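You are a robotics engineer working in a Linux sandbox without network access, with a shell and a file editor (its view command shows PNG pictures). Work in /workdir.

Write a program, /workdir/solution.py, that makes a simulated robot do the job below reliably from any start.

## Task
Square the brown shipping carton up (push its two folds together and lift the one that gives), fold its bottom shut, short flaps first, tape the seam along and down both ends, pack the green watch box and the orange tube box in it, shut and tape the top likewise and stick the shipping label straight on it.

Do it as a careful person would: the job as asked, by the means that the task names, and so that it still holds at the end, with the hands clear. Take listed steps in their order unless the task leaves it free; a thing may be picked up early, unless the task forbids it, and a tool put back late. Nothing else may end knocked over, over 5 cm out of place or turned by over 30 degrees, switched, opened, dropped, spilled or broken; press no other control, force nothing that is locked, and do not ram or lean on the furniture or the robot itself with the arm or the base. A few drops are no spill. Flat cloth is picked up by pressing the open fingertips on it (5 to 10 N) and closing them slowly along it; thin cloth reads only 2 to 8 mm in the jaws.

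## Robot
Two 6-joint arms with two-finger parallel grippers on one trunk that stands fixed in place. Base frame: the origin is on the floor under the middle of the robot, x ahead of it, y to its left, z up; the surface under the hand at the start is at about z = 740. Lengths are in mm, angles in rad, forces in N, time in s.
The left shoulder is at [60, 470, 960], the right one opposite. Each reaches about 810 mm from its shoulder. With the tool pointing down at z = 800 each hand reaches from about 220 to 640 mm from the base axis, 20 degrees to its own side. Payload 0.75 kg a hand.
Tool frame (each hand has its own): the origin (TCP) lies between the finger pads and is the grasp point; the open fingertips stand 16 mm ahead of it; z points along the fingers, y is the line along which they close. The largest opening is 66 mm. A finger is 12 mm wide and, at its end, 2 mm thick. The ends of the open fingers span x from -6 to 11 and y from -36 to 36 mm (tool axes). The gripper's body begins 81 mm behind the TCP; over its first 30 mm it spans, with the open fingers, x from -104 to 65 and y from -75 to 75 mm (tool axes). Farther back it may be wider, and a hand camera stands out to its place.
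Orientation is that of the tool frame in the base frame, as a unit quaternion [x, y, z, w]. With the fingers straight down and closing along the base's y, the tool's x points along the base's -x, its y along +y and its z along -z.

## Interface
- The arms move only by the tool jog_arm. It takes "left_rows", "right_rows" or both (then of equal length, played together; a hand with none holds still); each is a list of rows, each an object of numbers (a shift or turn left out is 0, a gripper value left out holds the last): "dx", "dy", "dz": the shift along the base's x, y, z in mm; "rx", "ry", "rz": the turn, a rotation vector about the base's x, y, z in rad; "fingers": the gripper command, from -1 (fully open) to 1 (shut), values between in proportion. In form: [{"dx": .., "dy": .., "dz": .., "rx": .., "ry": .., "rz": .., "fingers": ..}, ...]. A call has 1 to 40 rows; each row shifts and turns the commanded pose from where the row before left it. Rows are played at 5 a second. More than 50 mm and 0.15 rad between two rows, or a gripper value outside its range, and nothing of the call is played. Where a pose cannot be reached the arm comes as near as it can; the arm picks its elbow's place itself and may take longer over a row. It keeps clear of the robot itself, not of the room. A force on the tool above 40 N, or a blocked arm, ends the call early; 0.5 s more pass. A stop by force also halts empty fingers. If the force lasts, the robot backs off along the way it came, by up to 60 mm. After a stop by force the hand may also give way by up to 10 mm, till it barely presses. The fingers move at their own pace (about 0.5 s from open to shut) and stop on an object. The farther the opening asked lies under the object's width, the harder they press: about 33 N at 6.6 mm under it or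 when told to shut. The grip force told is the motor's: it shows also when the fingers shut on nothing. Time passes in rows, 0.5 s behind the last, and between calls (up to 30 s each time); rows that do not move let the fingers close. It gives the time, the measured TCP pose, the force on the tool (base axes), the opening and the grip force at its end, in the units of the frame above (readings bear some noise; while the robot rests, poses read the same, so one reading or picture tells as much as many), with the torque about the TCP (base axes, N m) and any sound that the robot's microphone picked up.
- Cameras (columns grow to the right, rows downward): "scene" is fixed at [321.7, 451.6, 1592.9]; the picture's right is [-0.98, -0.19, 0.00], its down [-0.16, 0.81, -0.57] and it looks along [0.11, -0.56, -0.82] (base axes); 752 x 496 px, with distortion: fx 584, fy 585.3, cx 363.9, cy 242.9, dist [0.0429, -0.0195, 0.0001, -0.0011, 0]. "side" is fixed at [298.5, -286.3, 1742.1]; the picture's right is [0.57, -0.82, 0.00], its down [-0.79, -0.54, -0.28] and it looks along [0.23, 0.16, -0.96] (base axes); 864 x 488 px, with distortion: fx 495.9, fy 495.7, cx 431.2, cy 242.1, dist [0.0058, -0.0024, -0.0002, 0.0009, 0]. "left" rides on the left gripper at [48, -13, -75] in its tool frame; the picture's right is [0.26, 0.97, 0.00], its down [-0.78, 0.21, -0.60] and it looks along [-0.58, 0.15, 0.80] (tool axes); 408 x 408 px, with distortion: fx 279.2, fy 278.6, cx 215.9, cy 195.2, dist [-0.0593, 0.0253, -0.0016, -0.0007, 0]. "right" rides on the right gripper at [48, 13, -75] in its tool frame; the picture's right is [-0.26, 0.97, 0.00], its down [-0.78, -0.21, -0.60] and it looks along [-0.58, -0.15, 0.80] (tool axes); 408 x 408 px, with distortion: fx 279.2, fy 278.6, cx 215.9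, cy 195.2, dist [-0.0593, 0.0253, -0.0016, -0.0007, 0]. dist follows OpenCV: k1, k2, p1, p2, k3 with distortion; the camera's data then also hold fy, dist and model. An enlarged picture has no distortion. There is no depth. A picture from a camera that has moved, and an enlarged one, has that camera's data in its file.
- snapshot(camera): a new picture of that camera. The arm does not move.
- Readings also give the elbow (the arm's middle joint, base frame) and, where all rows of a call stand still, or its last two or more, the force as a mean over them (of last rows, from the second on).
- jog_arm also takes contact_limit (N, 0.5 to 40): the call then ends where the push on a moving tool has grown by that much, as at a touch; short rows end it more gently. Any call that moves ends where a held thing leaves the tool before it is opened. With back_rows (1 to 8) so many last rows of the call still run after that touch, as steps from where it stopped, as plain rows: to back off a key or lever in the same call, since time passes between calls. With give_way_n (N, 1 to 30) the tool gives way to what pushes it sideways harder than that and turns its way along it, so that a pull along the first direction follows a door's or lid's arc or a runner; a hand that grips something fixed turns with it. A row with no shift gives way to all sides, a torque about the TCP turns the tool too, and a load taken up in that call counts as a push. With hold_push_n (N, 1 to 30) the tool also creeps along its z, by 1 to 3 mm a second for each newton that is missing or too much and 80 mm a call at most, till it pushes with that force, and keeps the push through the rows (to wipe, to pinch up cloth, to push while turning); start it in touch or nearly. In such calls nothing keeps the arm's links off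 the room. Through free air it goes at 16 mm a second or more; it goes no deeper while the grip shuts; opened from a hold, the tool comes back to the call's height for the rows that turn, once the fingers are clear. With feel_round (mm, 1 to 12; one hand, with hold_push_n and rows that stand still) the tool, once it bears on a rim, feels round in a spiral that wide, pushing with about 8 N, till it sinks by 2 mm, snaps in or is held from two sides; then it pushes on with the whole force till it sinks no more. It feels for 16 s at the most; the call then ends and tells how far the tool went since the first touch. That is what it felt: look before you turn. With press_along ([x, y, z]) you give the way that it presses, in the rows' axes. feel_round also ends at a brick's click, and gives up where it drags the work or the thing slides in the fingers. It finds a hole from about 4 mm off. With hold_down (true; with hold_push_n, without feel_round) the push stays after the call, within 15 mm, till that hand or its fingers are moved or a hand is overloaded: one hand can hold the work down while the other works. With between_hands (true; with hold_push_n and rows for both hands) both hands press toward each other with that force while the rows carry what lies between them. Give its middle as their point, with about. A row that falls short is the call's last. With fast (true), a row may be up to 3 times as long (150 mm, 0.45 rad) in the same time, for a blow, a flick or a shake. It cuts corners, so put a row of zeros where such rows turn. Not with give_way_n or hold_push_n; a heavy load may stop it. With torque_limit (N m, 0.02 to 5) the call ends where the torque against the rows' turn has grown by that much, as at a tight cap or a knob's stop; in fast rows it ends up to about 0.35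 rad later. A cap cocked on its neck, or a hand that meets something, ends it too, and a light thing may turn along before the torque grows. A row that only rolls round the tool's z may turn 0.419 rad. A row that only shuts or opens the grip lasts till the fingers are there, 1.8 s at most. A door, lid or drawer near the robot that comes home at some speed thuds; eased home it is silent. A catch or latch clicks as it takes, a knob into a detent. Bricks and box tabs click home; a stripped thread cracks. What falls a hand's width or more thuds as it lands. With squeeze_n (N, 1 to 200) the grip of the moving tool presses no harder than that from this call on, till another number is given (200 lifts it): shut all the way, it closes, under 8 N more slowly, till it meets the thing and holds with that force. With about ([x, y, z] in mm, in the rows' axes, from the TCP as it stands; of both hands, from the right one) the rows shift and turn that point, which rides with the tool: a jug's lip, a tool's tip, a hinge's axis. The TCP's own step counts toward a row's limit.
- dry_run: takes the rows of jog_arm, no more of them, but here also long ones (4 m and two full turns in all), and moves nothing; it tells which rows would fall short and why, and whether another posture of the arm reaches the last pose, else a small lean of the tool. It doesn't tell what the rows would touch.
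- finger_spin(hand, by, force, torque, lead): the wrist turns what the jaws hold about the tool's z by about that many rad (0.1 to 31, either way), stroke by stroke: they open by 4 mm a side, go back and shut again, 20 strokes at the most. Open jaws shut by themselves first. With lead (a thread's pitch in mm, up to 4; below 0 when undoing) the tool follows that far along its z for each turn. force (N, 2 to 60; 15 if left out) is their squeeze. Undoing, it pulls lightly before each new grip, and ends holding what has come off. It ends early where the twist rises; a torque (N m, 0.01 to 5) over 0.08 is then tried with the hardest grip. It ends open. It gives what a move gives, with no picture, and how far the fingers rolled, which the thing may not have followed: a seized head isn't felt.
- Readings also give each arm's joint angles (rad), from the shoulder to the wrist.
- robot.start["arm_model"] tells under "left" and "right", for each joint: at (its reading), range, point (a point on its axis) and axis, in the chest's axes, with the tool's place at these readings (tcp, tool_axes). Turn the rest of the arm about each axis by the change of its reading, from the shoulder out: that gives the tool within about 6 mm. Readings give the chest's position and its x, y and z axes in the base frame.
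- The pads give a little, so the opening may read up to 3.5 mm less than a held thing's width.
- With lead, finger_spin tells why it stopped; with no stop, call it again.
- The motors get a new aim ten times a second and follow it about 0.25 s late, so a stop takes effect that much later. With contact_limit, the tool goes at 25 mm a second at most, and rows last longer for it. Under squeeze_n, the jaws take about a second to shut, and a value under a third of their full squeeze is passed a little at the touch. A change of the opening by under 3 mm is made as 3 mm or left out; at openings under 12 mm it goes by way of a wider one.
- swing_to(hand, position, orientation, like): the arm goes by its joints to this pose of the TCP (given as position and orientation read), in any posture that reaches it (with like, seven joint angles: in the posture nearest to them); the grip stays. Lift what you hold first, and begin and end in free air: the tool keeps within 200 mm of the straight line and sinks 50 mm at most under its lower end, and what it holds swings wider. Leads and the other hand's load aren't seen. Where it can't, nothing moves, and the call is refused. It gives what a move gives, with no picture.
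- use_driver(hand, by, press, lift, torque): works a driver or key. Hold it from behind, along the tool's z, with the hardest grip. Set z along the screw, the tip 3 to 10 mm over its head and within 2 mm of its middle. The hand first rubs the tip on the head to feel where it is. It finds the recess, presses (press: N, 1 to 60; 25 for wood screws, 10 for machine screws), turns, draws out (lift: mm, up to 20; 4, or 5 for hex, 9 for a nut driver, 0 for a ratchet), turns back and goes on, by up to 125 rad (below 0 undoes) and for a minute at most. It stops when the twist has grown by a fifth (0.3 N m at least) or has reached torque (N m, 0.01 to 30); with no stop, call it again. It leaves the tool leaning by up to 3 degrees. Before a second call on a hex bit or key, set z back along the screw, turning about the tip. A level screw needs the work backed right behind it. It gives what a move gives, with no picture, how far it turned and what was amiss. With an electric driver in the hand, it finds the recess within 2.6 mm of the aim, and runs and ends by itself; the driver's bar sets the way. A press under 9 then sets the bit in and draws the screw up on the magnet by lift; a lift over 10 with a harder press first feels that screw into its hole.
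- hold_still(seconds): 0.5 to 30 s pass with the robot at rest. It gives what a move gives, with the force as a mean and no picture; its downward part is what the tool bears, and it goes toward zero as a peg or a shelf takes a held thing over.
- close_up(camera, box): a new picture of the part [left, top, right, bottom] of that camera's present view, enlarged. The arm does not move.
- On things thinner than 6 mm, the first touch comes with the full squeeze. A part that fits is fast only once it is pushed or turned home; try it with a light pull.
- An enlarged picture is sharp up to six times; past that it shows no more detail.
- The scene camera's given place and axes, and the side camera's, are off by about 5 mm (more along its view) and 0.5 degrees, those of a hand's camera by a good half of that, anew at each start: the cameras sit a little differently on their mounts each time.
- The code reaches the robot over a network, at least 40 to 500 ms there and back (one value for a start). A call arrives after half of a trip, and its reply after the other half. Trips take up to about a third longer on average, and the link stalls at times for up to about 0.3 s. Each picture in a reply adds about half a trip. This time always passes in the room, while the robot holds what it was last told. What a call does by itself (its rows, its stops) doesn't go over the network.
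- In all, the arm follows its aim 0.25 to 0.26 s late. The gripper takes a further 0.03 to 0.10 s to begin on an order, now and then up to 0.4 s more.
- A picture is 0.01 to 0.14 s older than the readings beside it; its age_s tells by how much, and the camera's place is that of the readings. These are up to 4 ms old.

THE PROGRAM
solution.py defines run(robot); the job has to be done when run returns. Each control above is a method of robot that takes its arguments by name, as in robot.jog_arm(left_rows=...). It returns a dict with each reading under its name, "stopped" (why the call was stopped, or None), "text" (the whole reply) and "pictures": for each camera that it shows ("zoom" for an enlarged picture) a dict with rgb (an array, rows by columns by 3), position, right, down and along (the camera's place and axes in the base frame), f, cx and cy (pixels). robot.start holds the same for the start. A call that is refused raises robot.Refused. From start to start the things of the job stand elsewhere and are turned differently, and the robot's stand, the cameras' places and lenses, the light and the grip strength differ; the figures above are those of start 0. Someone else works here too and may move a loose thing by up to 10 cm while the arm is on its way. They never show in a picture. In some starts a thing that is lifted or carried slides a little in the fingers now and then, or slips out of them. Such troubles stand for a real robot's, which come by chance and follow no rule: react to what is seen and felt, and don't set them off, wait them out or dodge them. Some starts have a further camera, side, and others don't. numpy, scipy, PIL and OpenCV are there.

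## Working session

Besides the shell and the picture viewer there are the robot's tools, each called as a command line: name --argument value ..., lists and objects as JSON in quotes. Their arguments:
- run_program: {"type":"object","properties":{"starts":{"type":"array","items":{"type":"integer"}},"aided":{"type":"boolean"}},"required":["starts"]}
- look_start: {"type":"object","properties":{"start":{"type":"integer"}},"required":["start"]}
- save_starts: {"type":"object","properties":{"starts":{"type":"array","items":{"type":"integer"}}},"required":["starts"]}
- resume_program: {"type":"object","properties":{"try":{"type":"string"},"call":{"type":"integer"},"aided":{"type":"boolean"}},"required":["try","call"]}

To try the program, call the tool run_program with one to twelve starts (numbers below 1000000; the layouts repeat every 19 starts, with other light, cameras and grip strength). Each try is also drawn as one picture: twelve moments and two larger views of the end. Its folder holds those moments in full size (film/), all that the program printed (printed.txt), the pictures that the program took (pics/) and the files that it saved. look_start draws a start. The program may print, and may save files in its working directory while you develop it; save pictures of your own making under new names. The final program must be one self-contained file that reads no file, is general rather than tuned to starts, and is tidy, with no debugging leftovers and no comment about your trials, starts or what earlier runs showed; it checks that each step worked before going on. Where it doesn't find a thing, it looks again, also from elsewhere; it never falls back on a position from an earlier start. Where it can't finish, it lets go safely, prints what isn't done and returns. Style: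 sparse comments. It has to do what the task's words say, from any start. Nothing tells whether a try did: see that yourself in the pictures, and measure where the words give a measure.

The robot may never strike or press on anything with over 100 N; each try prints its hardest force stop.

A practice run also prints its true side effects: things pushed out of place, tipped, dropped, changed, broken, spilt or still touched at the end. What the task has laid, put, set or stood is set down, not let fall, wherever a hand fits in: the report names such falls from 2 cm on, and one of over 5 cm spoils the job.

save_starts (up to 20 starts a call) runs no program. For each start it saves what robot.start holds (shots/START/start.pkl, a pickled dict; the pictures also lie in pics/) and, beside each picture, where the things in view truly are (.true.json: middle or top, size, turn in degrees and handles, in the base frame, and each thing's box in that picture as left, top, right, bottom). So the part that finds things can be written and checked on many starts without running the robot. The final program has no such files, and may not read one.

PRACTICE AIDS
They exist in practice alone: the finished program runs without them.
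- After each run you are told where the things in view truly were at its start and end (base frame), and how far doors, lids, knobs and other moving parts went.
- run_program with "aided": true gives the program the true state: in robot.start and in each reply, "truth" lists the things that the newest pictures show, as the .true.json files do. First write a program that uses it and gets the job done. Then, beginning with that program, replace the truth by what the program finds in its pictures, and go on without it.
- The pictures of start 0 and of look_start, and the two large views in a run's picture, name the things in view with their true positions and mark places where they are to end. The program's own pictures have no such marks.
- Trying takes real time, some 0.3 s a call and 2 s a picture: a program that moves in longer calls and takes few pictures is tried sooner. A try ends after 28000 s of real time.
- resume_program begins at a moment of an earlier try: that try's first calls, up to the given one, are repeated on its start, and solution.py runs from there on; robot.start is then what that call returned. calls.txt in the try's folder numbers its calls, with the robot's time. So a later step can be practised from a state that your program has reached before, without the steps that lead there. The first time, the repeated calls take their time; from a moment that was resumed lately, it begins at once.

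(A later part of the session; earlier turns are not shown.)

```bash
cd /workdir && cat src/75_pack.py
```

```text
INSIDE = 6  # the height of the carton's floor


class Packing(Taping):
    def quarter_roll(self, middle, R0, first):
        """Rolls the carton onto its next face, away from the robot."""
        half = vec(LONG / 2 + CARD, SHORT / 2 + CARD, (HEIGHT + FLAP + CARD) / 2)
        goal, turn = vec(*self.place[:2], 0), wrap(self.place[2] - math.atan2(R0[1, 0], R0[0, 0]))
        steps = [(0, 0, 32), (0, 0, 1)] + [(t, 18, 1) for t in np.linspace(0, 1, 7)] + [(1, 0, 1), (1, 0, 32)]

        def roll(side):
            way = []
            for t, up, off in steps:
                angle = (t + (not first)) * math.pi / 2
                R = rot_z(t * turn) @ R0 @ rot_y(angle)
                centre = (middle + t * (goal - middle)) * (1, 1, 0) + (TABLE + abs(R[2]) @ half + up) * Z
                a = rad(8) * math.cos(angle)
                hand = frame(R @ vec(0, -side * math.cos(a), -math.sin(a)), R[:, 0] * (side if first else -side))
                way.append(with_point(TIP, centre + R @ vec(-35, side * (half[1] + off), 45 if first else -24), hand))
            return way

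        self.clasp(roll, R0[:, 1])
        self.things['bulk'] = block(goal + (TABLE + 108) * Z, rot_z(self.place[2]), (186, 157, 217))

    def turn_over(self):
        x, y, yaw = self.place
        if self.carton and self.carton.lower[LEFT] < 45:
            self.quarter_roll(self.carton.p, self.carton.R, True)
            self.carton = None
        if not self.carton:
            self.quarter_roll(vec(x, y, 0), rot_z(yaw), False)
            del self.things['bulk']
            self.carton = Carton(vec(x, y, TABLE + HEIGHT + 2), rot_z(yaw), 0, (0, 0, 0, 0), (90, 90, 90, 90))
            self.note('turned')
        self.park(self.left)
        self.see_carton(self.right)

    def grips(self, name, tilts):
        """Ways to hold a box by its long sides, as poses in its own frame, the better ones first."""
        for along, cost in ((-12, 0), (0, 0), (12, 2), (-20, 4)):
            for tilt in tilts:
                yield with_point(TIP, vec(along, 0, GOODS[name][2] / 2 - 15), fork(-X, 90 - tilt)), cost

    def plan_packing(self, name, floor, spots):
        """The arm and its grip, and where the carton is to stand while it takes the box and while it sets it down."""
        cartons, best = [self.carton] + [self.carton.moved(place) for place in self.free_places()], (-99, None)
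        for arm in (self.left, self.right):
            for grip, cost in self.grips(name, (18, 24, 12, 6)):
                if best[0] > 7 - cost:
                    break
                takes = [min(10, self.taking(arm, name, grip, carton)[0]) for carton in cartons]
                if max(takes) < 0:
                    continue
                for j, under in enumerate(cartons):
                    put = self.putting(arm, name, grip, under, floor, spots(arm))[0]
                    for i, take in enumerate(takes):
                        worth = min(take, put) - cost - 3 * (i > 0) - 3 * (i != j) - 0.1 * (i + j)
                        if min(take, put) >= 0 and worth > best[0] and (i == j or (arm is self.left and j > 0)):
                            best = worth, (arm, grip, cartons[i], under)
        self.planned((name, round(best[0], 1), best[1] and (best[1][0].name, best[1][1][0], best[1][1][1][:, 2], best[1][2].pose, best[1][3].pose)))
        return best[1]

    def taking(self, arm, name, grip, carton):
        pose, things = self.poses[name], self.around(arm, (name, 'arm', 'carton'), [carton.panels()])
        centre = on_table(pose, (self.floors[name] + GOODS[name][2] / 2) * Z)
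        ways = [[(centre + B @ grip[0] + up * Z, B @ grip[1]) for up in (75, 40, 0)] for B in (rot_z(pose[2]), rot_z(pose[2] + math.pi))]
        return max(((*self.rate(arm, way, things, min(66, GOODS[name][1] + 14)), way) for way in ways), key=lambda t: t[0])

    def putting(self, arm, name, grip, carton, floor, spots):
        size, held, tried = GOODS[name], arm.held, []
        arm.held = placed(block(np.zeros(3), np.eye(3), size), -grip[1].T @ grip[0], grip[1].T)
        for x, y, yaw in spots:
            centre, B = carton.at(x, y, 0) * (1, 1, 0) + (floor + size[2] / 2) * Z, carton.R @ rot_z(rad(yaw))
            way = [(centre + B @ grip[0] + up * Z, B @ grip[1]) for up in (945 - floor, 60, 0)]
            tried.append((*self.rate(arm, way, carton.panels()[:8], size[1] + 6, enough=10), way, arm.held))
        arm.held = held
        return max(tried, key=lambda t: t[0])

    def holds(self, arm, name):
        return abs(arm.opening - GOODS[name][1] + 1.5) < 4

    def check_grip(self, arm, name):
        if not self.holds(arm, name):
            raise Trouble('the %s box is not in the hand' % name)

    def grasp(self, arm, name, grip):
        rig = self.rig
        arm.tip = np.zeros(3)
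        self.park(self.other(arm))
        _, q, way = self.taking(arm, name, grip, self.carton)
        self.travel(arm, q, max(OPEN, 1 - (GOODS[name][1] + 14) / 33))
        self.still_there(name)
        for pose in way[1:]:
            rig.move({arm: [pose]}, step=12)
            rig.settle(arm)
        rig.go(arm, grip=SHUT, rest=7, squeeze_n=10)
        self.note('gripped')
        self.check_grip(arm, name)
        self.hold(arm, self.things.pop(name))
        self.carried = arm, name, way
        return way

    def set_down(self, arm, name, way):
        """Lowers the held box to the last of these poses, and comes back without it."""
        rig = self.rig
        rig.move({arm: way[:-1]}, step=15)
        rig.settle(arm)
        rig.move({arm: [(way[-1][0] + 12 * Z, way[-1][1])]}, step=10)
        self.note('low')
        rig.move({arm: [(way[-1][0] - 4 * Z, None)]}, step=3, rest=2)
        self.note('set')
        arm.let_go()
        self.carried = None
        rig.go(arm, grip=1 - (GOODS[name][1] + 8) / 33, rest=3, squeeze_n=200)
        rig.move({arm: way[-2::-1]}, step=15)
        self.note('packed')

    def pull_clear(self, name, more=solids()):
        """Sets a box that is hemmed in down where there is more room round it."""
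        tried = [(self.taking(arm, name, grip, self.carton)[0] - cost, arm, grip) for arm in (self.left, self.right) for grip, cost in self.grips(name, (32, 18, 0))]
        room, arm, grip = max(tried, key=lambda t: t[0])
        if room < -6:
            raise Trouble('no hand can take the %s box' % name)
        board, raised = self.things['board'], self.floors[name] > 0
        others = np.concatenate([self.around(arm, (name, 'table', 'arm') + ('board',) * raised), more])
        _, q, way = self.taking(arm, name, grip, self.carton)

        def worth(d):
            middle = on_table(self.poses[name], 5 * Z) + d
            if middle[0] < self.edge + 50 or arm.trace([(p + d, R) for p, R in way], q)[0] < 0.03:
                return -99
            if raised and gaps(block(middle, np.eye(3), (4, 4, 4)), board)[0] > 0:
                return -99
            return gaps(placed(self.things[name], d, np.eye(3)), others)[0] - 0.15 * norm(d)

        d = max(grid((-90, 90), (-90, 90), 0, 15), key=worth)
        self.planned(('pull', name, round(room), d))
        self.grasp(arm, name, grip)
        self.set_down(arm, name, [(way[-1][0] + shift, way[-1][1]) for shift in (14 * Z, d + 14 * Z, d)])
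        self.leave(arm, 60 * Z)
        self.lay(name, self.poses[name] + d)

    def see_inside(self, name):
        """The box's place in the carton's frame, or None if it is not in there."""
        self.see_carton(self.right)
        box = self.carton
        for attempt in range(2):
            points = box.p + grid((-70, 70), (-40, 40), -50, 35) @ box.R.T
            self.watch(self.right, points, 300, attempt > 0, steep=True)
            views, fits = self.views(points), []
            for floor in {INSIDE, INSIDE + GOODS['green'][2] * (name == 'orange')}:
                model = box_model(name, floor)
                shown = [view.without(above(box.panels()[:8], TABLE + floor + GOODS[name][2])) for view in views]
                pose, clear, _ = model.fit(shown, model.search(shown, box.p - (85, 55, 0), box.p + (85, 55, 0), 9, np.radians(range(0, 360, 15))))
                like = model.resemblance(shown, pose)
                self.matched(name, shown, pose, clear, _, like)
                fits += [(like * clear, pose)] * int(like > 0.15 and clear > 0.36)
            if fits:
                return (on_table(max(fits, key=lambda fit: fit[0])[1], 0 * Z) - box.p) @ box.R
        return None

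    def pick(self, name, floor, spots):
        for _ in range(3):
            self.park(self.right)
            self.find(name, self.left, 1, 280)
            self.park(self.left)
            plan = self.plan_packing(name, floor, spots)
            if plan:
                break
            self.pull_clear(name)
        else:
            raise Trouble('no hand can put the %s box into the carton' % name)
        arm, self.grip, aside, under = plan
        self.under = None if under is aside else under.pose
        self.bring_carton(aside.pose)
        way = self.grasp(arm, name, self.grip)
        self.tried.add(name)
        self.rig.move({arm: way[:1]}, step=15, rest=3)
        self.note('lifted')

    def pack(self, name, floor, spots):
        if not self.carried:
            spot = self.see_inside(name) if name in self.tried else None
            if spot is not None:
                return spot
            self.pick(name, floor, spots)
        arm = self.carried[0]
        self.check_grip(arm, name)
        if self.under is not None:
            self.travel(arm, arm.solve(vec(340, 260, 980), arm.goal[1])[0])
            self.check_grip(arm, name)
            self.bring_carton(self.under)
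        room, q, way, arm.held = self.putting(arm, name, self.grip, self.carton, floor, spots(arm))
        if room < -4:
            self.under = self.under if self.under is not None or arm is self.right else self.free_places()[0]
            raise Trouble('the %s box does not go in' % name)
        self.park(self.other(arm))
        self.travel(arm, q)
        self.check_grip(arm, name)
        self.carton_still_there()
        self.rig.settle(arm)
        self.set_down(arm, name, way)
        self.park(self.left)
        spot = self.see_inside(name)
        if spot is None:
            raise Trouble('the %s box is not in the carton' % name)
        return spot

    def free_places(self):
        """Places for the carton, from as near to the left arm as the things allow towards the right."""
        things, places = np.concatenate([s for name, s in self.things.items() if name != 'table']), []
        for x in (max(self.edge + 115, 370), max(self.edge + 80, 305)):
            ys = [y for y in range(-50, -330, -5) if gaps(block(vec(x, y, TABLE + 50), np.eye(3), (217, 157, 90)), things)[0] > 12]
            places += [(x, y, 0.0) for y in (ys[:1] if places else ys[::9][:4])]
        return places

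    def packed(self, name):
        self.things.pop(name, None)
        self.poses.pop(name, None)

    def pack_green(self):
        """The boxes go one on the other in the middle, where the short flaps pass them."""
        self.stack = self.pack('green', TABLE + INSIDE, lambda arm: [(x, y * arm.side, yaw * arm.side) for yaw in (90, 105) for y in (-17, -8) for x in (0, -6)])
        self.packed('green')

    def pack_orange(self):
        x, y, _ = self.stack
        self.pack('orange', TABLE + INSIDE + GOODS['green'][2], lambda arm: [(x, np.clip(y, -8, 8), 90 * arm.side)])
        self.packed('orange')
        self.choose_place()
```

```bash
cd /workdir && cat src/00_geometry.py src/10_motion.py
```

```text
import contextlib
import copy
import functools
import math
import numpy as np
import cv2
from scipy.ndimage import map_coordinates
from scipy.optimize import least_squares
from scipy.sparse.csgraph import dijkstra
from scipy.spatial.transform import Rotation

TABLE = 740.0
X, Y, Z = np.eye(3)
HANDS = ('left', 'right')
OPEN, SHUT = -1.0, 1.0
rad = math.radians


class Trouble(Exception):
    pass


def vec(*a):
    return np.array(a, float)


def norm(v):
    return float(np.linalg.norm(v))


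def unit(v):
    return np.asarray(v, float) / norm(v)


def rot(v):
    return cv2.Rodrigues(np.asarray(v, float))[0]


def unrot(R):
    return Rotation.from_matrix(R).as_rotvec()


def rot_y(a):
    c, s = math.cos(a), math.sin(a)
    return np.array([[c, 0, s], [0, 1, 0], [-s, 0, c]])


def rot_z(a):
    c, s = math.cos(a), math.sin(a)
    return np.array([[c, -s, 0], [s, c, 0], [0, 0, 1]])


def wrap(a):
    return (a + math.pi) % (2 * math.pi) - math.pi


def frame(z, y):
    """Tool axes with the fingers along z, closing as nearly along y as they can."""
    z = unit(z)
    y = unit(np.asarray(y, float) - z * np.dot(y, z))
    return np.column_stack([np.cross(y, z), y, z])


def pointing(d, pitch):
    return unit(d) * math.cos(rad(pitch)) - Z * math.sin(rad(pitch))


def chisel(d, pitch, flip=1):
    """Tool axes that point along d, pitch degrees down, with one finger above the other."""
    return frame(pointing(d, pitch), flip * pointing(d, pitch - 90))


def fork(d, pitch, flip=1):
    """Likewise with the fingers side by side; unflipped, the hand's camera is underneath."""
    return frame(pointing(d, pitch), flip * np.cross(Z, unit(d)))


def with_point(tip, P, R):
    """The pose that has this point of the tool at P."""
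    return P - R @ tip, R


class Camera:
    def __init__(self, pic):
        self.rgb = pic.get('rgb')
        self.pos = np.array(pic['position'], float)
        u, _, v = np.linalg.svd(np.column_stack([pic['right'], pic['down'], pic['along']]))
        self.R = u @ v
        self.K = np.array([[pic['f'], 0, pic['cx']], [0, pic.get('fy', pic['f']), pic['cy']], [0, 0, 1.0]])
        self.dist = np.array(pic.get('dist', np.zeros(5)), float)

    def at(self, pos, R):
        c = Camera.__new__(Camera)
        c.__dict__.update(self.__dict__, pos=pos, R=R)
        return c

    def project(self, P):
        c = (np.asarray(P, float) - self.pos) @ self.R
        z = np.maximum(c[..., 2], 1e-3)
        x, y = np.clip(c[..., 0] / z, -3, 3), np.clip(c[..., 1] / z, -3, 3)
        k1, k2, p1, p2, k3 = self.dist
        r2 = np.minimum(x * x + y * y, 1.5)
        s = 1 + r2 * (k1 + r2 * (k2 + r2 * k3))
        u = x * s + 2 * p1 * x * y + p2 * (r2 + 2 * x * x)
        v = y * s + p1 * (r2 + 2 * y * y) + 2 * p2 * x * y
        return np.stack([u * self.K[0, 0] + self.K[0, 2], v * self.K[1, 1] + self.K[1, 2]], -1)

    def rays(self, uv):
        uv = np.asarray(uv, float)
        n = cv2.undistortPoints(uv.reshape(-1, 1, 2), self.K, self.dist).reshape(-1, 2)
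        d = np.c_[n, np.ones(len(n))] @ self.R.T
        return (d / np.linalg.norm(d, axis=1, keepdims=True)).reshape(uv.shape[:-1] + (3,))

    def on_level(self, uv, z):
        d = self.rays(uv)
        return self.pos + d * ((z - self.pos[2]) / d[..., 2])[..., None]

    def inside(self, uv, margin=0):
        h, w = self.rgb.shape[:2]
        return (uv.min(-1) >= margin) & (uv[..., 0] <= w - 1 - margin) & (uv[..., 1] <= h - 1 - margin)


class Arm:
    """One arm. Poses are true ones: the readings corrected by err, which the cameras find."""
    UPPER, FORE, HAND = vec(59.55, 0, 300), 300.0, 199.8
    LOW = vec(-3.05, -1.81, 0.035, -3.05, -1.83, -3.05)
    HIGH = vec(3.05, 1.22, 3.10, 3.05, 2.19, 3.05)
    STIFF = vec(80, 480, 400, 65, 85, 15) * 1000  # N mm a rad
    FRICTION = vec(1.7, 10.5, 5, 2.7, 3.3, 2) / 1000

    def __init__(self, name, start):
        self.name = name
        self.side = side = 1 if name == 'left' else -1
        self.shoulder = np.array(start['chest position']) + vec(60, 470 * side, 0)
        self.sign = vec(-side, 1, 1, -side, 1, -side)
        self.err = np.zeros(17)  # joint offsets, base shift, base tilt, camera shift, camera turn
        self.slack = np.zeros(6)
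        self.tip = np.zeros(3)  # the point of the tool that presses
        self.let_go()
        self.read(start)
        self.resync()
        if name in start.get('pictures', {}):
            self.lens = Camera(start['pictures'][name])
            p, R = self.chain(self.q)[:2]
            self.mount = R.T @ (self.lens.pos - p), R.T @ self.lens.R

    def read(self, reply):
        n = self.name
        q = np.array(reply[n + '_joint angles'])[[0, 1, 3, 4, 5, 6]]
        self.q = self.joints(np.array(reply[n + '_position']), Rotation.from_quat(reply[n + '_orientation']).as_matrix(), q)[0]
        if abs(self.q - q).max() > 0.02:
            self.q = q
        self.force = np.array(reply[n + '_force'])
        self.opening, self.squeeze = reply[n + '_opening'], reply[n + '_grip_force']

    def take(self, parts):
        """From now on the hand carries these solids, given in its own frame."""
        self.held, self.width = parts, self.opening

    def let_go(self):
        self.held, self.width = solids(), 0.0
        self.weight = 0.0, np.zeros(3)  # of what it holds, and where that bears

    def resync(self):
        self.bias = np.zeros(6)
        self.aim = self.chain(self.q + self.sag(self.q) + self.FRICTION * self.slack)[:2]
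        self.goal_q, self.load = self.q.copy(), np.zeros(3)

    def chain(self, q):
        a = q * self.sign
        R = rot_z(a[0]) @ rot_y(a[1])
        elbow = self.shoulder + R @ self.UPPER
        R = R @ rot_y(a[2])
        wrist = elbow + R[:, 2] * self.FORE
        R = R @ rot_z(a[3]) @ rot_y(a[4]) @ rot_z(a[5])
        return wrist + R[:, 2] * self.HAND, R, elbow, wrist

    def sag(self, q):
        p, R, elbow, wrist = self.chain(q)
        out = rot_z(q[0] * self.sign[0])[:, 0]
        hand = p + R @ vec(-15, 0, -100) - wrist
        moment = np.cross(hand, -Z) @ unit(wrist - elbow) * self.sign[3]
        return vec(0, -4 - 0.029 * (wrist - self.shoulder) @ out,
                   5.7 - 0.047 * (wrist - elbow) @ out - 0.033 * hand @ out, -0.067 * moment, 0, 0) / 1000

    def jacobian(self, q, tip):
        points = [p + R @ tip for p, R, _, _ in map(self.chain, q + np.vstack([np.zeros(6), 1e-4 * np.eye(6)]))]
        return (np.array(points[1:]) - points[0]).T / 1e-4

    def joints(self, p, R, near):
        """Joint angles for a pose, nearest to near, and the room left to their limits (rad)."""
        d = p - R[:, 2] * self.HAND - self.shoulder
        upper, slant = norm(self.UPPER), math.atan2(self.UPPER[0], self.UPPER[2])
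        c = (d @ d - upper ** 2 - self.FORE ** 2) / (2 * upper * self.FORE)
        bend = math.acos(min(1, max(-1, c)))
        a0 = math.atan2(d[1], d[0])
        a1 = math.atan2(math.hypot(d[0], d[1]), d[2]) - slant
        a1 -= math.atan2(self.FORE * math.sin(bend), upper + self.FORE * math.cos(bend))
        M = (rot_z(a0) @ rot_y(a1 + bend + slant)).T @ R
        both = [self.sign * vec(a0, a1, bend + slant, math.atan2(s * M[1, 2], s * M[0, 2]),
                                s * math.acos(min(1, max(-1, M[2, 2]))), math.atan2(s * M[2, 1], -s * M[2, 0]))
                for s in (1, -1)]
        q = min((near + wrap(q - near) for q in both), key=lambda q: abs(q - near).sum() + 2 * (q[4] * near[4] < 0))
        return q, min((q - self.LOW).min(), (self.HIGH - q).min(), 2 * (1 - c))

    def place(self, q, err=None):
        e = self.err if err is None else err
        p, R = self.chain(q + e[:6])[:2]
        B = rot([e[9], e[10], 0])
        return B @ (p - self.shoulder) + self.shoulder + e[6:9], B @ R

    def solve(self, p, R, near=None):
        e = self.err
        B = rot([e[9], e[10], 0]).T
        near = self.goal_q if near is None else near
        q, room = self.joints(B @ (p - self.shoulder - e[6:9]) + self.shoulder, B @ R, near + e[:6])
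        q = q - e[:6]
        return q, min(room, (q - self.LOW).min(), (self.HIGH - q).min())

    def shifted(self, q, d):
        """The posture with the TCP shifted by d and the wrist's joints as they are."""
        q, p = q.copy(), self.place(q)[0] + d
        for _ in range(6):
            q[:3] += np.linalg.solve(self.jacobian(q, 0 * Z)[:, :3], p - self.place(q)[0])
        return q

    def trace(self, poses, q):
        """Follows the poses from posture q: the least room to a limit or to a straight wrist (rad), and the last posture."""
        least = 1.0
        for (p0, R0), (p1, R1) in zip(poses[:1] + poses, poses):
            r = unrot(R1 @ R0.T)
            n = math.ceil(max(norm(p1 - p0) / 60, norm(r) / 0.25, 0.5))
            for t in np.arange(1, n + 1) / n:
                q, room = self.solve(p0 + t * (p1 - p0), rot(t * r) @ R0, q)
                least = min(least, room, abs(q[4] + self.err[4]) - 0.25, abs(q[4]) - 0.2)
        return least, q

    def postures(self, poses):
        """The two postures in which these poses can be begun, each with its room."""
        q = self.solve(*poses[0], vec(0, 0.3, 1.3, 0, 1.2, 0))[0]
        other = self.solve(*poses[0], np.r_[q[:3], wrap(q[3] + math.pi), -q[4], wrap(q[5] + math.pi)])[0]
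        return [(q, self.trace(poses, q)[0]) for q in (q, other)]

    def posture(self, poses):
        return max(self.postures(poses), key=lambda t: min(t[1], 0.12) - 0.04 * (t[0][4] < 0))

    def camera(self, q, err=None):
        e = self.err if err is None else err
        p, R = self.place(q, e)
        return p + R @ (self.mount[0] + e[11:14]), R @ rot(e[14:17]) @ self.mount[1]

    @property
    def pose(self):
        return self.place(self.q)

    @property
    def goal(self):
        return self.place(self.goal_q)

    @property
    def point(self):
        return self.pose[0] + self.pose[1] @ self.tip

    @property
    def lag(self):
        return self.goal[0] + self.goal[1] @ self.tip - self.point

    def more(self, axes=np.eye(3), most=20):
        """The load that would make up the tip's present lag along these axes."""
        A = np.atleast_2d(axes)
        J = self.jacobian(self.q, self.tip)
        f = self.load + A.T @ A @ np.linalg.inv(J / self.STIFF @ J.T + 0.2 * np.eye(3)) @ A.T @ A @ self.lag
        along = A.T @ A @ f
        return f - along * max(0, 1 - most / max(norm(along), 1e-6))

    def lead(self, q, load):
        strain = sum(f @ self.jacobian(q, at) for f, at in ((load, self.tip), (self.weight[0] * Z, self.weight[1])) if f.any()) / self.STIFF
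        return self.sag(q) + self.FRICTION * self.slack + strain

    def row(self, q, load):
        """The jog row that brings the joints to q, with their sag and friction made up for."""
        self.slack = np.clip(self.slack + (q - self.goal_q) / 0.002, -1, 1)
        self.bias *= math.exp(-abs(q - self.goal_q).max() / 0.5)
        p, R = self.chain(q + self.lead(q, load) + self.bias)[:2]
        d, r = p - self.aim[0], unrot(R @ self.aim[1].T)
        k = min(1, 49 / max(norm(d), 1), 0.147 / max(norm(r), 0.01))
        self.aim = self.aim[0] + k * d, rot(k * r) @ self.aim[1]
        self.goal_q, self.load = q, load
        return dict(zip(('dx', 'dy', 'dz', 'rx', 'ry', 'rz'), map(float, k * np.r_[d, r])))


class Rig:
    def __init__(self, robot):
        self.robot = robot
        self.arms = {h: Arm(h, robot.start) for h in HANDS}
        self.left, self.right = self.arms['left'], self.arms['right']
        self.fixed = {n: Camera(p) for n, p in robot.start.get('pictures', {}).items() if n not in HANDS}
        self.fixed_err = {n: np.zeros(6) for n in self.fixed}
        self.sounds = []

    def heard(self, reply):
        self.sounds += [word for line in reply.get('text', '').split('\n') if line.startswith('heard') for word in ('rip', 'snap') if word in line]
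        if 'left_position' in reply:
            for arm in self.arms.values():
                arm.read(reply)
        return reply

    def play(self, joints, grips=None, loads=None, ramp=3, **options):
        """joints: arm -> joint angles row by row; grips: arm -> gripper value; loads: arm -> force to press with."""
        n = max(map(len, joints.values()))
        share = np.minimum(1, np.arange(1, n + 1) / min(n, ramp))[:, None]
        loads = {arm: (loads or {}).get(arm, arm.load) for arm in joints}
        loads = {arm: f if np.ndim(f) == 2 else arm.load + share * (f - arm.load) for arm, f in loads.items()}
        for first in range(0, n, 40):
            rows = {}
            for arm, qs in joints.items():
                grip = np.broadcast_to((grips or {}).get(arm, np.nan), n)
                rows[arm.name + '_rows'] = [
                    dict(arm.row(qs[min(i, len(qs) - 1)], loads[arm][i]), **({} if np.isnan(grip[i]) else {'fingers': float(grip[i])}))
                    for i in range(first, min(n, first + 40))]
            reply = self.heard(self.robot.jog_arm(**rows, **options))
            why = reply['stopped'] or ('out of reach' if 'out of reach' in reply['text'] else None)
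            if why:
                for arm in self.arms.values():
                    if arm in joints or 'now the measured' in why:
                        arm.resync()
            self.check_loads()
            if why:
                return why
        return None

    def check_loads(self):
        for arm in self.arms.values():
            if arm.opening < 0.4 * arm.width - 0.3:
                arm.let_go()
                raise Trouble('something slipped out of the %s hand' % arm.name)

    def move(self, ways, grips=None, loads=None, step=30, turn=0.1, rest=0, **options):
        """ways: arm -> poses (p, R), joined by straight lines; the arms' lists run in step. A load is one force, or one a pose."""
        at, ends = {arm: arm.goal for arm in ways}, [0]
        joints = {arm: [arm.goal_q] for arm in ways}
        for i in range(max(map(len, ways.values()))):
            legs = {}
            for arm, way in ways.items():
                p, R = (old if new is None else new for old, new in zip(at[arm], way[min(i, len(way) - 1)]))
                legs[arm] = at[arm], p - at[arm][0], unrot(R @ at[arm][1].T)
                at[arm] = np.asarray(p, float), R
            n = max(math.ceil(max(norm(d) / step, norm(r) / turn, 0.01) - 1e-6) for _, d, r in legs.values())
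            for arm, ((p, R), d, r) in legs.items():
                for t in np.arange(1, n + 1) / n:
                    q, room = arm.solve(p + t * d, rot(t * r) @ R, joints[arm][-1])
                    if room < 0:
                        raise Trouble('the %s hand cannot reach %s' % (arm.name, np.round(p + t * d)))
                    joints[arm].append(q)
            ends.append(ends[-1] + n)
        rows = np.arange(1, ends[-1] + rest + 1)
        loads = {arm: f if np.ndim(f) == 1 else np.column_stack([np.interp(rows, ends, c) for c in np.vstack([arm.load, f]).T])
                 for arm, f in (loads or {}).items()}
        return self.play({arm: qs[1:] + qs[-1:] * rest for arm, qs in joints.items()}, grips, loads, **options)

    def go(self, arm, p=None, R=None, grip=None, **options):
        return self.move({arm: [(p, R)]}, None if grip is None else {arm: grip}, **options)

    def shift(self, arm, d, **options):
        return self.go(arm, arm.goal[0] + d, **options)

    def sweep(self, arm, way, grip=None):
        """way: joint angles, joined by straight lines in joint space."""
        grips, joints, q0 = None if grip is None else {arm: grip}, [], arm.goal_q

        def towards(a, b):
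            fine = [arm.chain(a + (b - a) * t)[:2] for t in np.linspace(0, 1, 9)]
            n = max(max(norm(v[0] - u[0]) / 38, norm(unrot(v[1] @ u[1].T)) / 0.125) for u, v in zip(fine, fine[1:]))
            n = max(1, math.ceil(max(8 * n, abs(b - a).max() / 0.2)))
            return [a + (b - a) * t for t in np.arange(1, n + 1) / n]

        for q1 in way:
            if q0[4] * q1[4] < 0:
                straight = q0 + (q1 - q0) * q0[4] / (q0[4] - q1[4])
                bent = vec(0, 0, 0, 0, math.copysign(0.28, q0[4]), 0)
                why = self.play({arm: joints + towards(q0, straight + bent)}, grips) or self.swing(arm, straight - bent)
                if why:
                    return why
                joints, q0 = [], straight - bent
            joints += towards(q0, q1)
            q0 = q1
        return self.play({arm: joints}, grips)

    def swing(self, arm, q):
        """Goes to q by the joints: the only way through the straight wrist."""
        arm.slack = np.clip(arm.slack + (q - arm.goal_q) / 0.002, -1, 1)
        aimed = q + arm.lead(q, arm.load) + arm.bias
        p, R = arm.chain(aimed)[:2]
        try:
            reply = self.heard(self.robot.swing_to(hand=arm.name, position=p.tolist(), orientation=Rotation.from_matrix(R).as_quat().tolist(),
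                                                   like=np.insert(aimed, 2, 0).tolist()))
        except self.robot.Refused as why:
            raise Trouble('the %s wrist cannot swing over (%s)' % (arm.name, why))
        arm.aim, arm.goal_q = (p, R), q
        if reply['stopped']:
            arm.resync()
        self.check_loads()
        return reply['stopped']

    def settle(self, *arms, within=1.2, tries=3):
        """In free air: close in on the goal."""
        for _ in range(tries):
            off = [a for a in arms if norm(a.pose[0] - a.goal[0]) > within]
            if not off:
                break
            goals = {a: [a.goal_q] for a in off}
            for a in off:
                aimed = a.joints(*a.aim, a.q)[0]
                a.bias = aimed - a.q - a.lead(a.q, a.load)
                a.goal_q = a.q.copy()
            self.play(goals)

    def look(self, name):
        """A picture, with its camera at the true place."""
        cam = Camera(self.heard(self.robot.snapshot(camera=name))['pictures'][name])
        if name in HANDS:
            arm = self.arms[name]
            R = cam.R @ arm.mount[1].T
            cam.q = arm.joints(cam.pos - R @ arm.mount[0], R, arm.q)[0]
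            return cam.at(*arm.camera(cam.q))
        return self.corrected(name, cam)

    def corrected(self, name, cam, err=None):
        e, given = self.fixed_err[name] if err is None else err, getattr(cam, 'given', cam)
        cam = cam.at(given.pos + e[:3], rot(e[3:]) @ given.R)
        cam.given = given
        return cam

    def zoom(self, name, P, half):
        """An enlarged picture from a fixed camera of half mm around P."""
        cam = self.corrected(name, self.fixed[name])
        h, w = cam.rgb.shape[:2]
        s = min(half * cam.K[0, 0] / norm(P - cam.pos), h / 2)
        u, v = np.clip(cam.project(P), s, (w - s, h - s))
        box = [int(u - s), int(v - s), int(u + s), int(v + s)]
        return self.corrected(name, Camera(self.heard(self.robot.close_up(camera=name, box=box))['pictures']['zoom']))
```

```bash
cd /workdir && cat src/20_body.py src/25_things.py src/50_hands.py src/85_job.py src/90_run.py
```

```text
def corners(x, y, z):
    return np.array([(a, b, c) for a in x for b in y for c in z], float)


def solids(*shapes):
    """Convex solids, each as its eight corners and its three axes."""
    return np.array([np.vstack([points, np.eye(3)]) for points in shapes]).reshape(-1, 11, 3)


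def placed(parts, p, R):
    parts = parts @ R.T
    parts[:, :8] += p
    return parts


def block(centre, R, size):
    return placed(solids(corners(*np.outer(size, (-0.5, 0.5)))), centre, R)


def above(parts, z):
    parts = parts.copy()
    parts[:, :8, 2] = np.maximum(parts[:, :8, 2], z)
    return parts


def gaps(A, B, far=60.0):
    """The distance, or a little less, from each solid of A to the nearest of B; below 0 they overlap."""
    low_a, high_a, low_b, high_b = A[:, None, :8].min(2), A[:, None, :8].max(2), B[:, :8].min(1), B[:, :8].max(1)
    rough = np.minimum(far, np.linalg.norm(np.maximum(0, np.maximum(low_a - high_b, low_b - high_a)), axis=-1))
    i, j = np.nonzero(rough < far)
    if len(i):
        a, b = A[i], B[j]
        across = np.cross(a[:, 8:, None], b[:, None, 8:]).reshape(-1, 9, 3) + 1e-7
        axes = np.concatenate([a[:, 8:], b[:, 8:], across / np.linalg.norm(across, axis=-1, keepdims=True)], 1)
        pa, pb = axes @ a[:, :8].transpose(0, 2, 1), axes @ b[:, :8].transpose(0, 2, 1)
        apart = np.maximum(pa.min(2) - pb.max(2), pb.min(2) - pa.max(2)).max(1)
        rough[i, j] = np.where(rough[i, j] > 0, np.maximum(apart, rough[i, j]), apart)
    return np.minimum(far, rough.min(1, initial=far))


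FINGER_CUTS = [corners((-w, w), (0, t), (z,)) for z, w, t in ((16, 6, 2), (-8, 14, 17), (-32, 22, 32), (-81, 32, 38))]
FINGER = [np.vstack(pair) for pair in zip(FINGER_CUTS, FINGER_CUTS[1:])]
FINGERS = 2 * len(FINGER)


@functools.lru_cache(None)
def hand_solids(name, opening):
    """The fingers and the gripper's body in the tool frame."""
    side = 1 if name == 'left' else -1
    return solids(*[(piece + opening / 2 * Y) * (1, s, 1) for piece in FINGER for s in (1, -1)],
                  corners((-33, 33), (-75, 75), (-128, -81)), corners((33, 65), (-13 * side - 16, -13 * side + 16), (-111, -79)),
                  corners((-104, -33), (-30, 30), (-111, -85)), corners((-118, -33), (-30, 30), (-145, -111)),
                  corners((-35, 35), (-40, 40), (-228, -128)))


def arm_solids(arm, q=None, opening=None):
    """The hand, what it holds, the forearm and the upper arm."""
    q = arm.q if q is None else q
    elbow, wrist = arm.chain(q + arm.err[:6])[2:]
    side = rot_z(q[0] * arm.sign[0])[:, 1]
    hand = np.concatenate([hand_solids(arm.name, round(arm.opening if opening is None else opening)), arm.held])
    links = [block((a + b) / 2, frame(b - a, side), (w, w, norm(b - a) + 50)) for a, b, w in ((elbow, wrist, 80), (arm.shoulder, elbow, 120))]
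    return np.concatenate([placed(hand, *arm.place(q))] + links)


TRUNK = solids(corners((-300, 160), (-700, 700), (0, 845)),
               *[corners((-45, 165), (y - 105, y + 105), (0, 1000)) for y in (-470, 470)])


def clearance(arm, qs, things, opening=None, skip=0):
    """For each posture, the arm's distance from the things and its hand's from the trunk; skip leaves out the foremost solids."""
    parts = np.array([arm_solids(arm, q, gap) for q, gap in zip(qs, np.broadcast_to(opening, len(qs)))])
    return np.minimum(gaps(parts[:, skip:].reshape(-1, 11, 3), things).reshape(len(qs), -1).min(1),
                      gaps(parts[:, :-2].reshape(-1, 11, 3), TRUNK).reshape(len(qs), -1).min(1) - 10)


def find_way(arm, q0, q1, things, opening, margin):
    """Postures that lead from q0 to q1 clear of the things, or None."""
    weight = vec(500, 450, 350, 130, 200, 90)
    ends = np.minimum(margin, clearance(arm, [q0, q1], things, opening)) - 3

    def free(a, b):
        qs = a + np.linspace(0, 1, int(norm((b - a) * weight) / 22) + 3)[1:-1, None] * (b - a)
        need = np.minimum(*[end + margin / 190 * np.linalg.norm((qs - q) * weight, axis=1) for end, q in zip(ends, (q0, q1))])
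        return (clearance(arm, qs, things, opening) >= np.minimum(margin, need)).all()

    if free(q0, q1):
        return [q1]
    nodes, rng = [], np.random.default_rng(margin)
    low, high = arm.LOW + vec(0.1, 0.1, 0.5, 0.1, 2.15 if min(q0[4], q1[4]) > 0 else 0.1, 0.1), arm.HIGH - 0.1
    for q in (q0, q1):
        p, R = arm.place(q)
        home = unit((arm.shoulder - p) * (1, 1, 0))
        for d in (60 * Z, 140 * Z, 240 * Z, -70 * R[:, 2], 90 * (Z - R[:, 2]), 90 * (Z + home), 190 * (Z + home), 120 * home):
            node, room = arm.solve(p + d, R, q)
            nodes += [node] * int(room > 0.02)
    for spread in (0.15, 0.35, 0.7):
        mix = rng.uniform(0, 1, (40, 1))
        nodes += list(np.clip(q0 + mix * (q1 - q0) + rng.normal(0, spread, (40, 6)) - (0, spread, 0, 0, 0, 0), low, high))
        nodes = [q for q, gap in zip(nodes, clearance(arm, nodes, things, opening)) if gap > min(margin, ends.min() + 10)]
        points = np.array([q0, q1] + nodes)
        cost = np.linalg.norm((points[:, None] - points) * weight, axis=2) + 60
        cost[0, 1] = cost[1, 0] = 0
        known = set()
        for _ in range(150):
            before = dijkstra(cost, indices=1, return_predecessors=True)[1]
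            if before[0] < 0:
                break
            way = [0]
            while way[-1] != 1:
                way.append(before[way[-1]])
            for i, j in zip(way, way[1:]):
                if (i, j) not in known and not free(points[i], points[j]):
                    cost[i, j] = cost[j, i] = 0
                    break
                known.add((i, j))
            else:
                return list(points[way[1:]])
    return None


def paint(cam, parts, margin=0):
    """The pixels that these solids cover."""
    mask = np.zeros(cam.rgb.shape[:2], np.uint8)
    for P in parts[:, :8]:
        depth = (P - cam.pos) @ cam.R[:, 2] - 12
        if depth.max() > 0:
            A, B, a, b = P[depth > 0], P[depth <= 0], depth[depth > 0], depth[depth <= 0]
            t = (a[:, None] / (a[:, None] - b))[..., None]
            P = np.vstack([A, (A[:, None] + t * (B - A[:, None])).reshape(-1, 3)])
            c = (P - cam.pos) @ cam.R
            uv = c[:, :2] / c[:, 2:] * np.diag(cam.K)[:2] + cam.K[:2, 2]
            cv2.fillConvexPoly(mask, cv2.convexHull(np.round(uv).astype(np.int32)), 1)
    return cv2.dilate(mask, np.ones((2 * margin + 1,) * 2)) > 0


LONG, SHORT, HEIGHT, FLAP, CARD = 210.0, 150.0, 106.0, 76.0, 3.5
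SPAN = LONG + SHORT
FAR, LEFT, NEAR, RIGHT = range(4)


class Carton:
    """The opened carton. Its frame lies in the middle of the upper rim, x along the seam. Flap angles: 0 straight, 90 shut."""

    def __init__(self, p, R, skew=0.0, upper=(0, 0, 0, 0), lower=(0, 0, 0, 0)):
        self.p, self.R, self.skew = np.array(p, float), R, skew
        self.upper, self.lower = np.array(upper, float), np.array(lower, float)

    def but(self, **changes):
        return Carton(**{**self.__dict__, **changes})

    @property
    def yaw(self):
        return math.atan2(self.R[1, 0], self.R[0, 0])

    @property
    def pose(self):
        return vec(*self.p[:2], self.yaw)

    def moved(self, pose):
        return self.but(p=vec(*pose[:2], self.p[2]), R=rot_z(pose[2]))

    def solid(self):
        return block(self.at(0, 0, 2 - HEIGHT / 2), self.R, (LONG + 12, SHORT + 12, HEIGHT + 14))

    def at(self, *P):
        return self.p + self.R @ vec(*P)

    def heading(self, degrees):
        return self.R @ rot_z(rad(degrees))[:, 0]

    def hinge(self, side):
        """The middle of a wall's upper crease, its direction, the wall's outward normal and half its length."""
        across = self.heading(90 - self.skew)
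        arms = [self.R[:, 0] * LONG / 2, across * SHORT / 2, -self.R[:, 0] * LONG / 2, -across * SHORT / 2]
        along = unit(arms[(side + 1) % 4])
        return self.p + arms[side] - self.R[:, 2] * 4 * (side % 2 == 0), along, np.cross(along, self.R[:, 2]), norm(arms[(side + 1) % 4])

    def on_flap(self, side, angle, r, aside=0.0, off=CARD):
        """The point r from the crease and off from the inner face, and the flap's outward normal."""
        p, along, out, _ = self.hinge(side)
        c, s = math.cos(rad(angle)), math.sin(rad(angle))
        normal = c * out + s * self.R[:, 2]
        return p + r * (c * self.R[:, 2] - s * out) + aside * along + off * normal, normal

    def panels(self):
        """Solids for the four walls, the upper flaps and the lower flaps."""
        walls, flaps, up = [], [[], []], self.R[:, 2]
        for side in range(4):
            p, along, out, half = self.hinge(side)
            tall = HEIGHT - 8 * (side % 2 == 0)
            walls.append(block(p + (CARD * out - tall * up) / 2, frame(up, out), (2 * half, CARD, tall)))
            for end, angle, crease, way in ((0, self.upper[side], p, up), (1, self.lower[side], p - tall * up, -up)):
                c, s = math.cos(rad(angle)), math.sin(rad(angle))
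                d, normal = c * way - s * out, c * out + s * way
                flaps[end].append(block(crease + (FLAP * d + CARD * normal) / 2, frame(d, normal), (2 * half - 7, CARD, FLAP)))
        return np.concatenate(walls + flaps[0] + flaps[1])


# The tape gun in its own frame: lying on its side, x from the handle to the roller, z up.
ROLLER, ROLLER_RADIUS = vec(141.5, -50.5, 0), 12.0
GUN = solids(corners((-153, -27), (-30, -6), (-18, 18)), corners((-20, 90), (-47, 63), (-29, 29)), corners((90, 153), (-62, -20), (-29, 27)))

GOODS = {'green': vec(90, 55, 42), 'orange': vec(105, 38, 38)}
LABEL, FEEDER, BOARD = vec(114, 76), vec(118, 120, 75), vec(190, 160, 9)


def leaflet_solids(half=210):
    return solids(*[corners((x, 97), (-half, half), (0, z)) for x, z in ((-96, 50), (-63, 120), (-17, 190), (30, 265))])


TIP = vec(0, 0, 16)
WORK = grid((300, 580), (-380, 20), TABLE + 40, 57)
WEDGE = 33  # degrees between a finger's pad and its back


class Hands:
    """Moves that keep clear of the known things."""

    def __init__(self, robot):
        self.rig = Rig(robot)
        self.left, self.right = self.rig.left, self.rig.right
        self.things, self.poses, self.floors, self.grey = {}, {}, {}, {}
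        self.rng = np.random.default_rng(0)
        self.carton = self.carried = None
        self.tried = set()

    def around(self, arm, without=(), extra=()):
        parts = [solids()] + [s for name, s in self.things.items() if name not in without] + list(extra)
        if self.carton and 'carton' not in without:
            parts.append(self.carton.panels())
        if 'arm' not in without:
            parts.append(arm_solids(self.other(arm)))
        return np.concatenate(parts)

    def rate(self, arm, way, things, opening=None, skip=0, enough=20, at_end=solids()):
        """How much room a way leaves, in mm or the like, and the posture to begin it in."""
        q, room = arm.posture(way)
        if room < 0:
            return -100 + room, q
        qs = [q]
        for pose in way[1:]:
            qs.append(arm.solve(*pose, qs[-1])[0])
        return min(enough, 150 * room, clearance(arm, qs, things, opening, skip).min(), clearance(arm, qs[-1:], at_end, np.ravel(opening)[-1])[0]), q

    def best(self, arm, way_for, options, things, **how):
        """The earliest option whose way leaves ample room, else the roomiest: the room, the option, its way and its posture."""
        best, top = None, -1e9
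        for i, option in enumerate(options):
            way = way_for(*option)
            room, q = self.rate(arm, way, things, **how)
            score = room - 0.1 * i - 5 * (q[4] < 0) - 0.3 * abs(q - arm.goal_q).sum()
            if score > top:
                best, top = (room, option, way, q), score
            if top >= how.get('enough', 20) - 1 - 0.1 * i:
                break
        return best

    def choose(self, arm, way_for, options, things, least=2, **how):
        best = self.best(arm, way_for, options, things, **how)
        self.chosen(arm, way_for, best)
        if best[0] < least:
            raise Trouble('the %s hand has no room' % arm.name)
        return best[1:]

    def chosen(self, arm, way_for, best):
        pass

    def other(self, arm):
        return self.left if arm is self.right else self.right

    def travel(self, arm, q, grip=None):
        for _ in range(3):
            opening, things = arm.opening if grip is None else max(arm.opening, 33 * (1 - grip)), self.around(arm)
            way = next(filter(None, (find_way(arm, arm.goal_q, q, things, opening, margin) for margin in (28, 18, 10))), None)
            if way is None:
                raise Trouble('no free way for the %s hand' % arm.name)
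            why = self.rig.sweep(arm, way, grip)
            if not why and abs(arm.q - q).max() < 0.2:
                return
            if why and why != 'out of reach':
                break
        raise Trouble('the %s hand was held up (%s)' % (arm.name, why))

    def hold(self, arm, parts):
        p, R = arm.pose
        arm.take(placed(parts, -R.T @ p, R.T))

    def leave(self, arm, *shifts, grip=None, step=15):
        """Takes the load off and draws the hand away, nearer to its shoulder where it would be out of reach."""
        p, R = arm.goal
        way, home = [], unit((arm.shoulder - p) * (1, 1, 0))
        for d in shifts:
            way.append(next(((p + d + k * home, R) for k in range(0, 60, 4) if arm.solve(p + d + k * home, R)[1] > 0.005), (p, R)))
        self.rig.move({arm: way}, None if grip is None else {arm: grip}, {arm: 0 * Z}, step=step)

    def share(self, name, points, postures={}):
        """How many of the points a camera would see."""
        rig = self.rig
        if name in HANDS:
            arm = rig.arms[name]
            cam = arm.lens.at(*arm.camera(postures.get(arm, arm.q)))
        else:
            cam = rig.corrected(name, rig.fixed[name])
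        parts = np.concatenate([in_sight(arm, cam, postures.get(arm, arm.q)) for arm in rig.arms.values()])
        return np.mean(cam.inside(cam.project(points), 5) & ~hidden(cam.pos, points, parts))

    def park(self, arm, grip=None):
        """Out of the other arm's way and of the fixed cameras' sight."""
        postures = [arm.solve(vec(x, y * arm.side, z), fork(X, 90), vec(0, 0, 1.5, 0, 1.5, 0))[0]
                    for x, y, z in ((300, 380, 1080), (260, 300, 1120), (300, 560, 1080), (240, 700, 1100))]
        worth = [sum(self.share(name, WORK, {arm: q}) for name in self.rig.fixed) - 0.04 * i for i, q in enumerate(postures)]
        q = postures[np.argmax(worth)]
        if abs(q - arm.goal_q).max() > 0.01:
            self.travel(arm, q, grip)


class Job(Labelling):
    def steps(self):
        def shut(end):
            return [('fold the far short flap of the ' + end, lambda: self.fold_short_flap(FAR)),
                    ('fold the near short flap of the ' + end, lambda: self.fold_short_flap(NEAR)),
                    ('fold the long flaps of the %s and tape them' % end, self.tape_shut)]

        return [('find the things', self.survey), ('square the carton', self.square), *shut('bottom'),
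                ('turn the carton over', self.turn_over), ('open its top', self.splay),
                ('pack the green box', self.pack_green), ('pack the orange box', self.pack_orange), *shut('top'),
                ('stick the label on', self.label), ('clear the hands', lambda: self.park(self.right))]

    def free(self, arm):
        """Takes a hand off the work. It keeps a box that it carries, and puts the gun back."""
        if self.carried and self.carried[0] is arm:
            if self.holds(*self.carried[:2]):
                return self.leave(arm, max(0, TABLE + 230 - arm.point[2]) * Z)
            self.carried = None
        if arm.weight[0] and arm.opening > 15:
            self.leave(arm, 60 * Z)
            return self.put_gun_back()
        arm.let_go()
        if arm.point[2] < TABLE + 280:
            grip = {arm: max(OPEN, 1 - (arm.opening + 20) / 33)} if arm.opening > 1 and arm.squeeze > 3 else None
            self.rig.move({arm: [(None, None)]}, grip, {arm: 0 * Z}, rest=2, squeeze_n=200)
            self.leave(arm, 15 * Z - 30 * arm.goal[1][:, 2], 70 * Z - 60 * arm.goal[1][:, 2])

    def recover(self, why):
        for arm in (self.right, self.left):
            self.free(arm)
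        empty = [arm for arm in (self.left, self.right) if not len(arm.held)]
        for arm in empty:
            self.park(arm)
        if self.carton:
            self.see_carton(empty[-1])

    def persist(self, step, tries=4):
        for left in reversed(range(tries)):
            try:
                return step()
            except (Trouble, self.rig.robot.Refused) as why:
                self.recover(why)
                if not left:
                    raise

    def give_up(self):
        """Sets a carried box back where it was taken, and clears the hands."""
        if self.carried:
            arm, name, way = self.carried
                self.travel(arm, arm.solve(*way[0])[0])
                self.set_down(arm, name, way)
        for act in (self.free, self.park):
            for arm in (self.right, self.left):
                    act(arm)


def run(robot):
    job = Job(robot)
    steps = job.steps()
    for i, (_, step) in enumerate(steps):
        try:
            job.persist(step)
        except Exception as why:
            job.give_up()
            print('Stopped: %s. Not done: %s.' % (why, '; '.join(name for name, _ in steps[i:])))
            return
    print('The carton is packed, taped and labelled.')
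```

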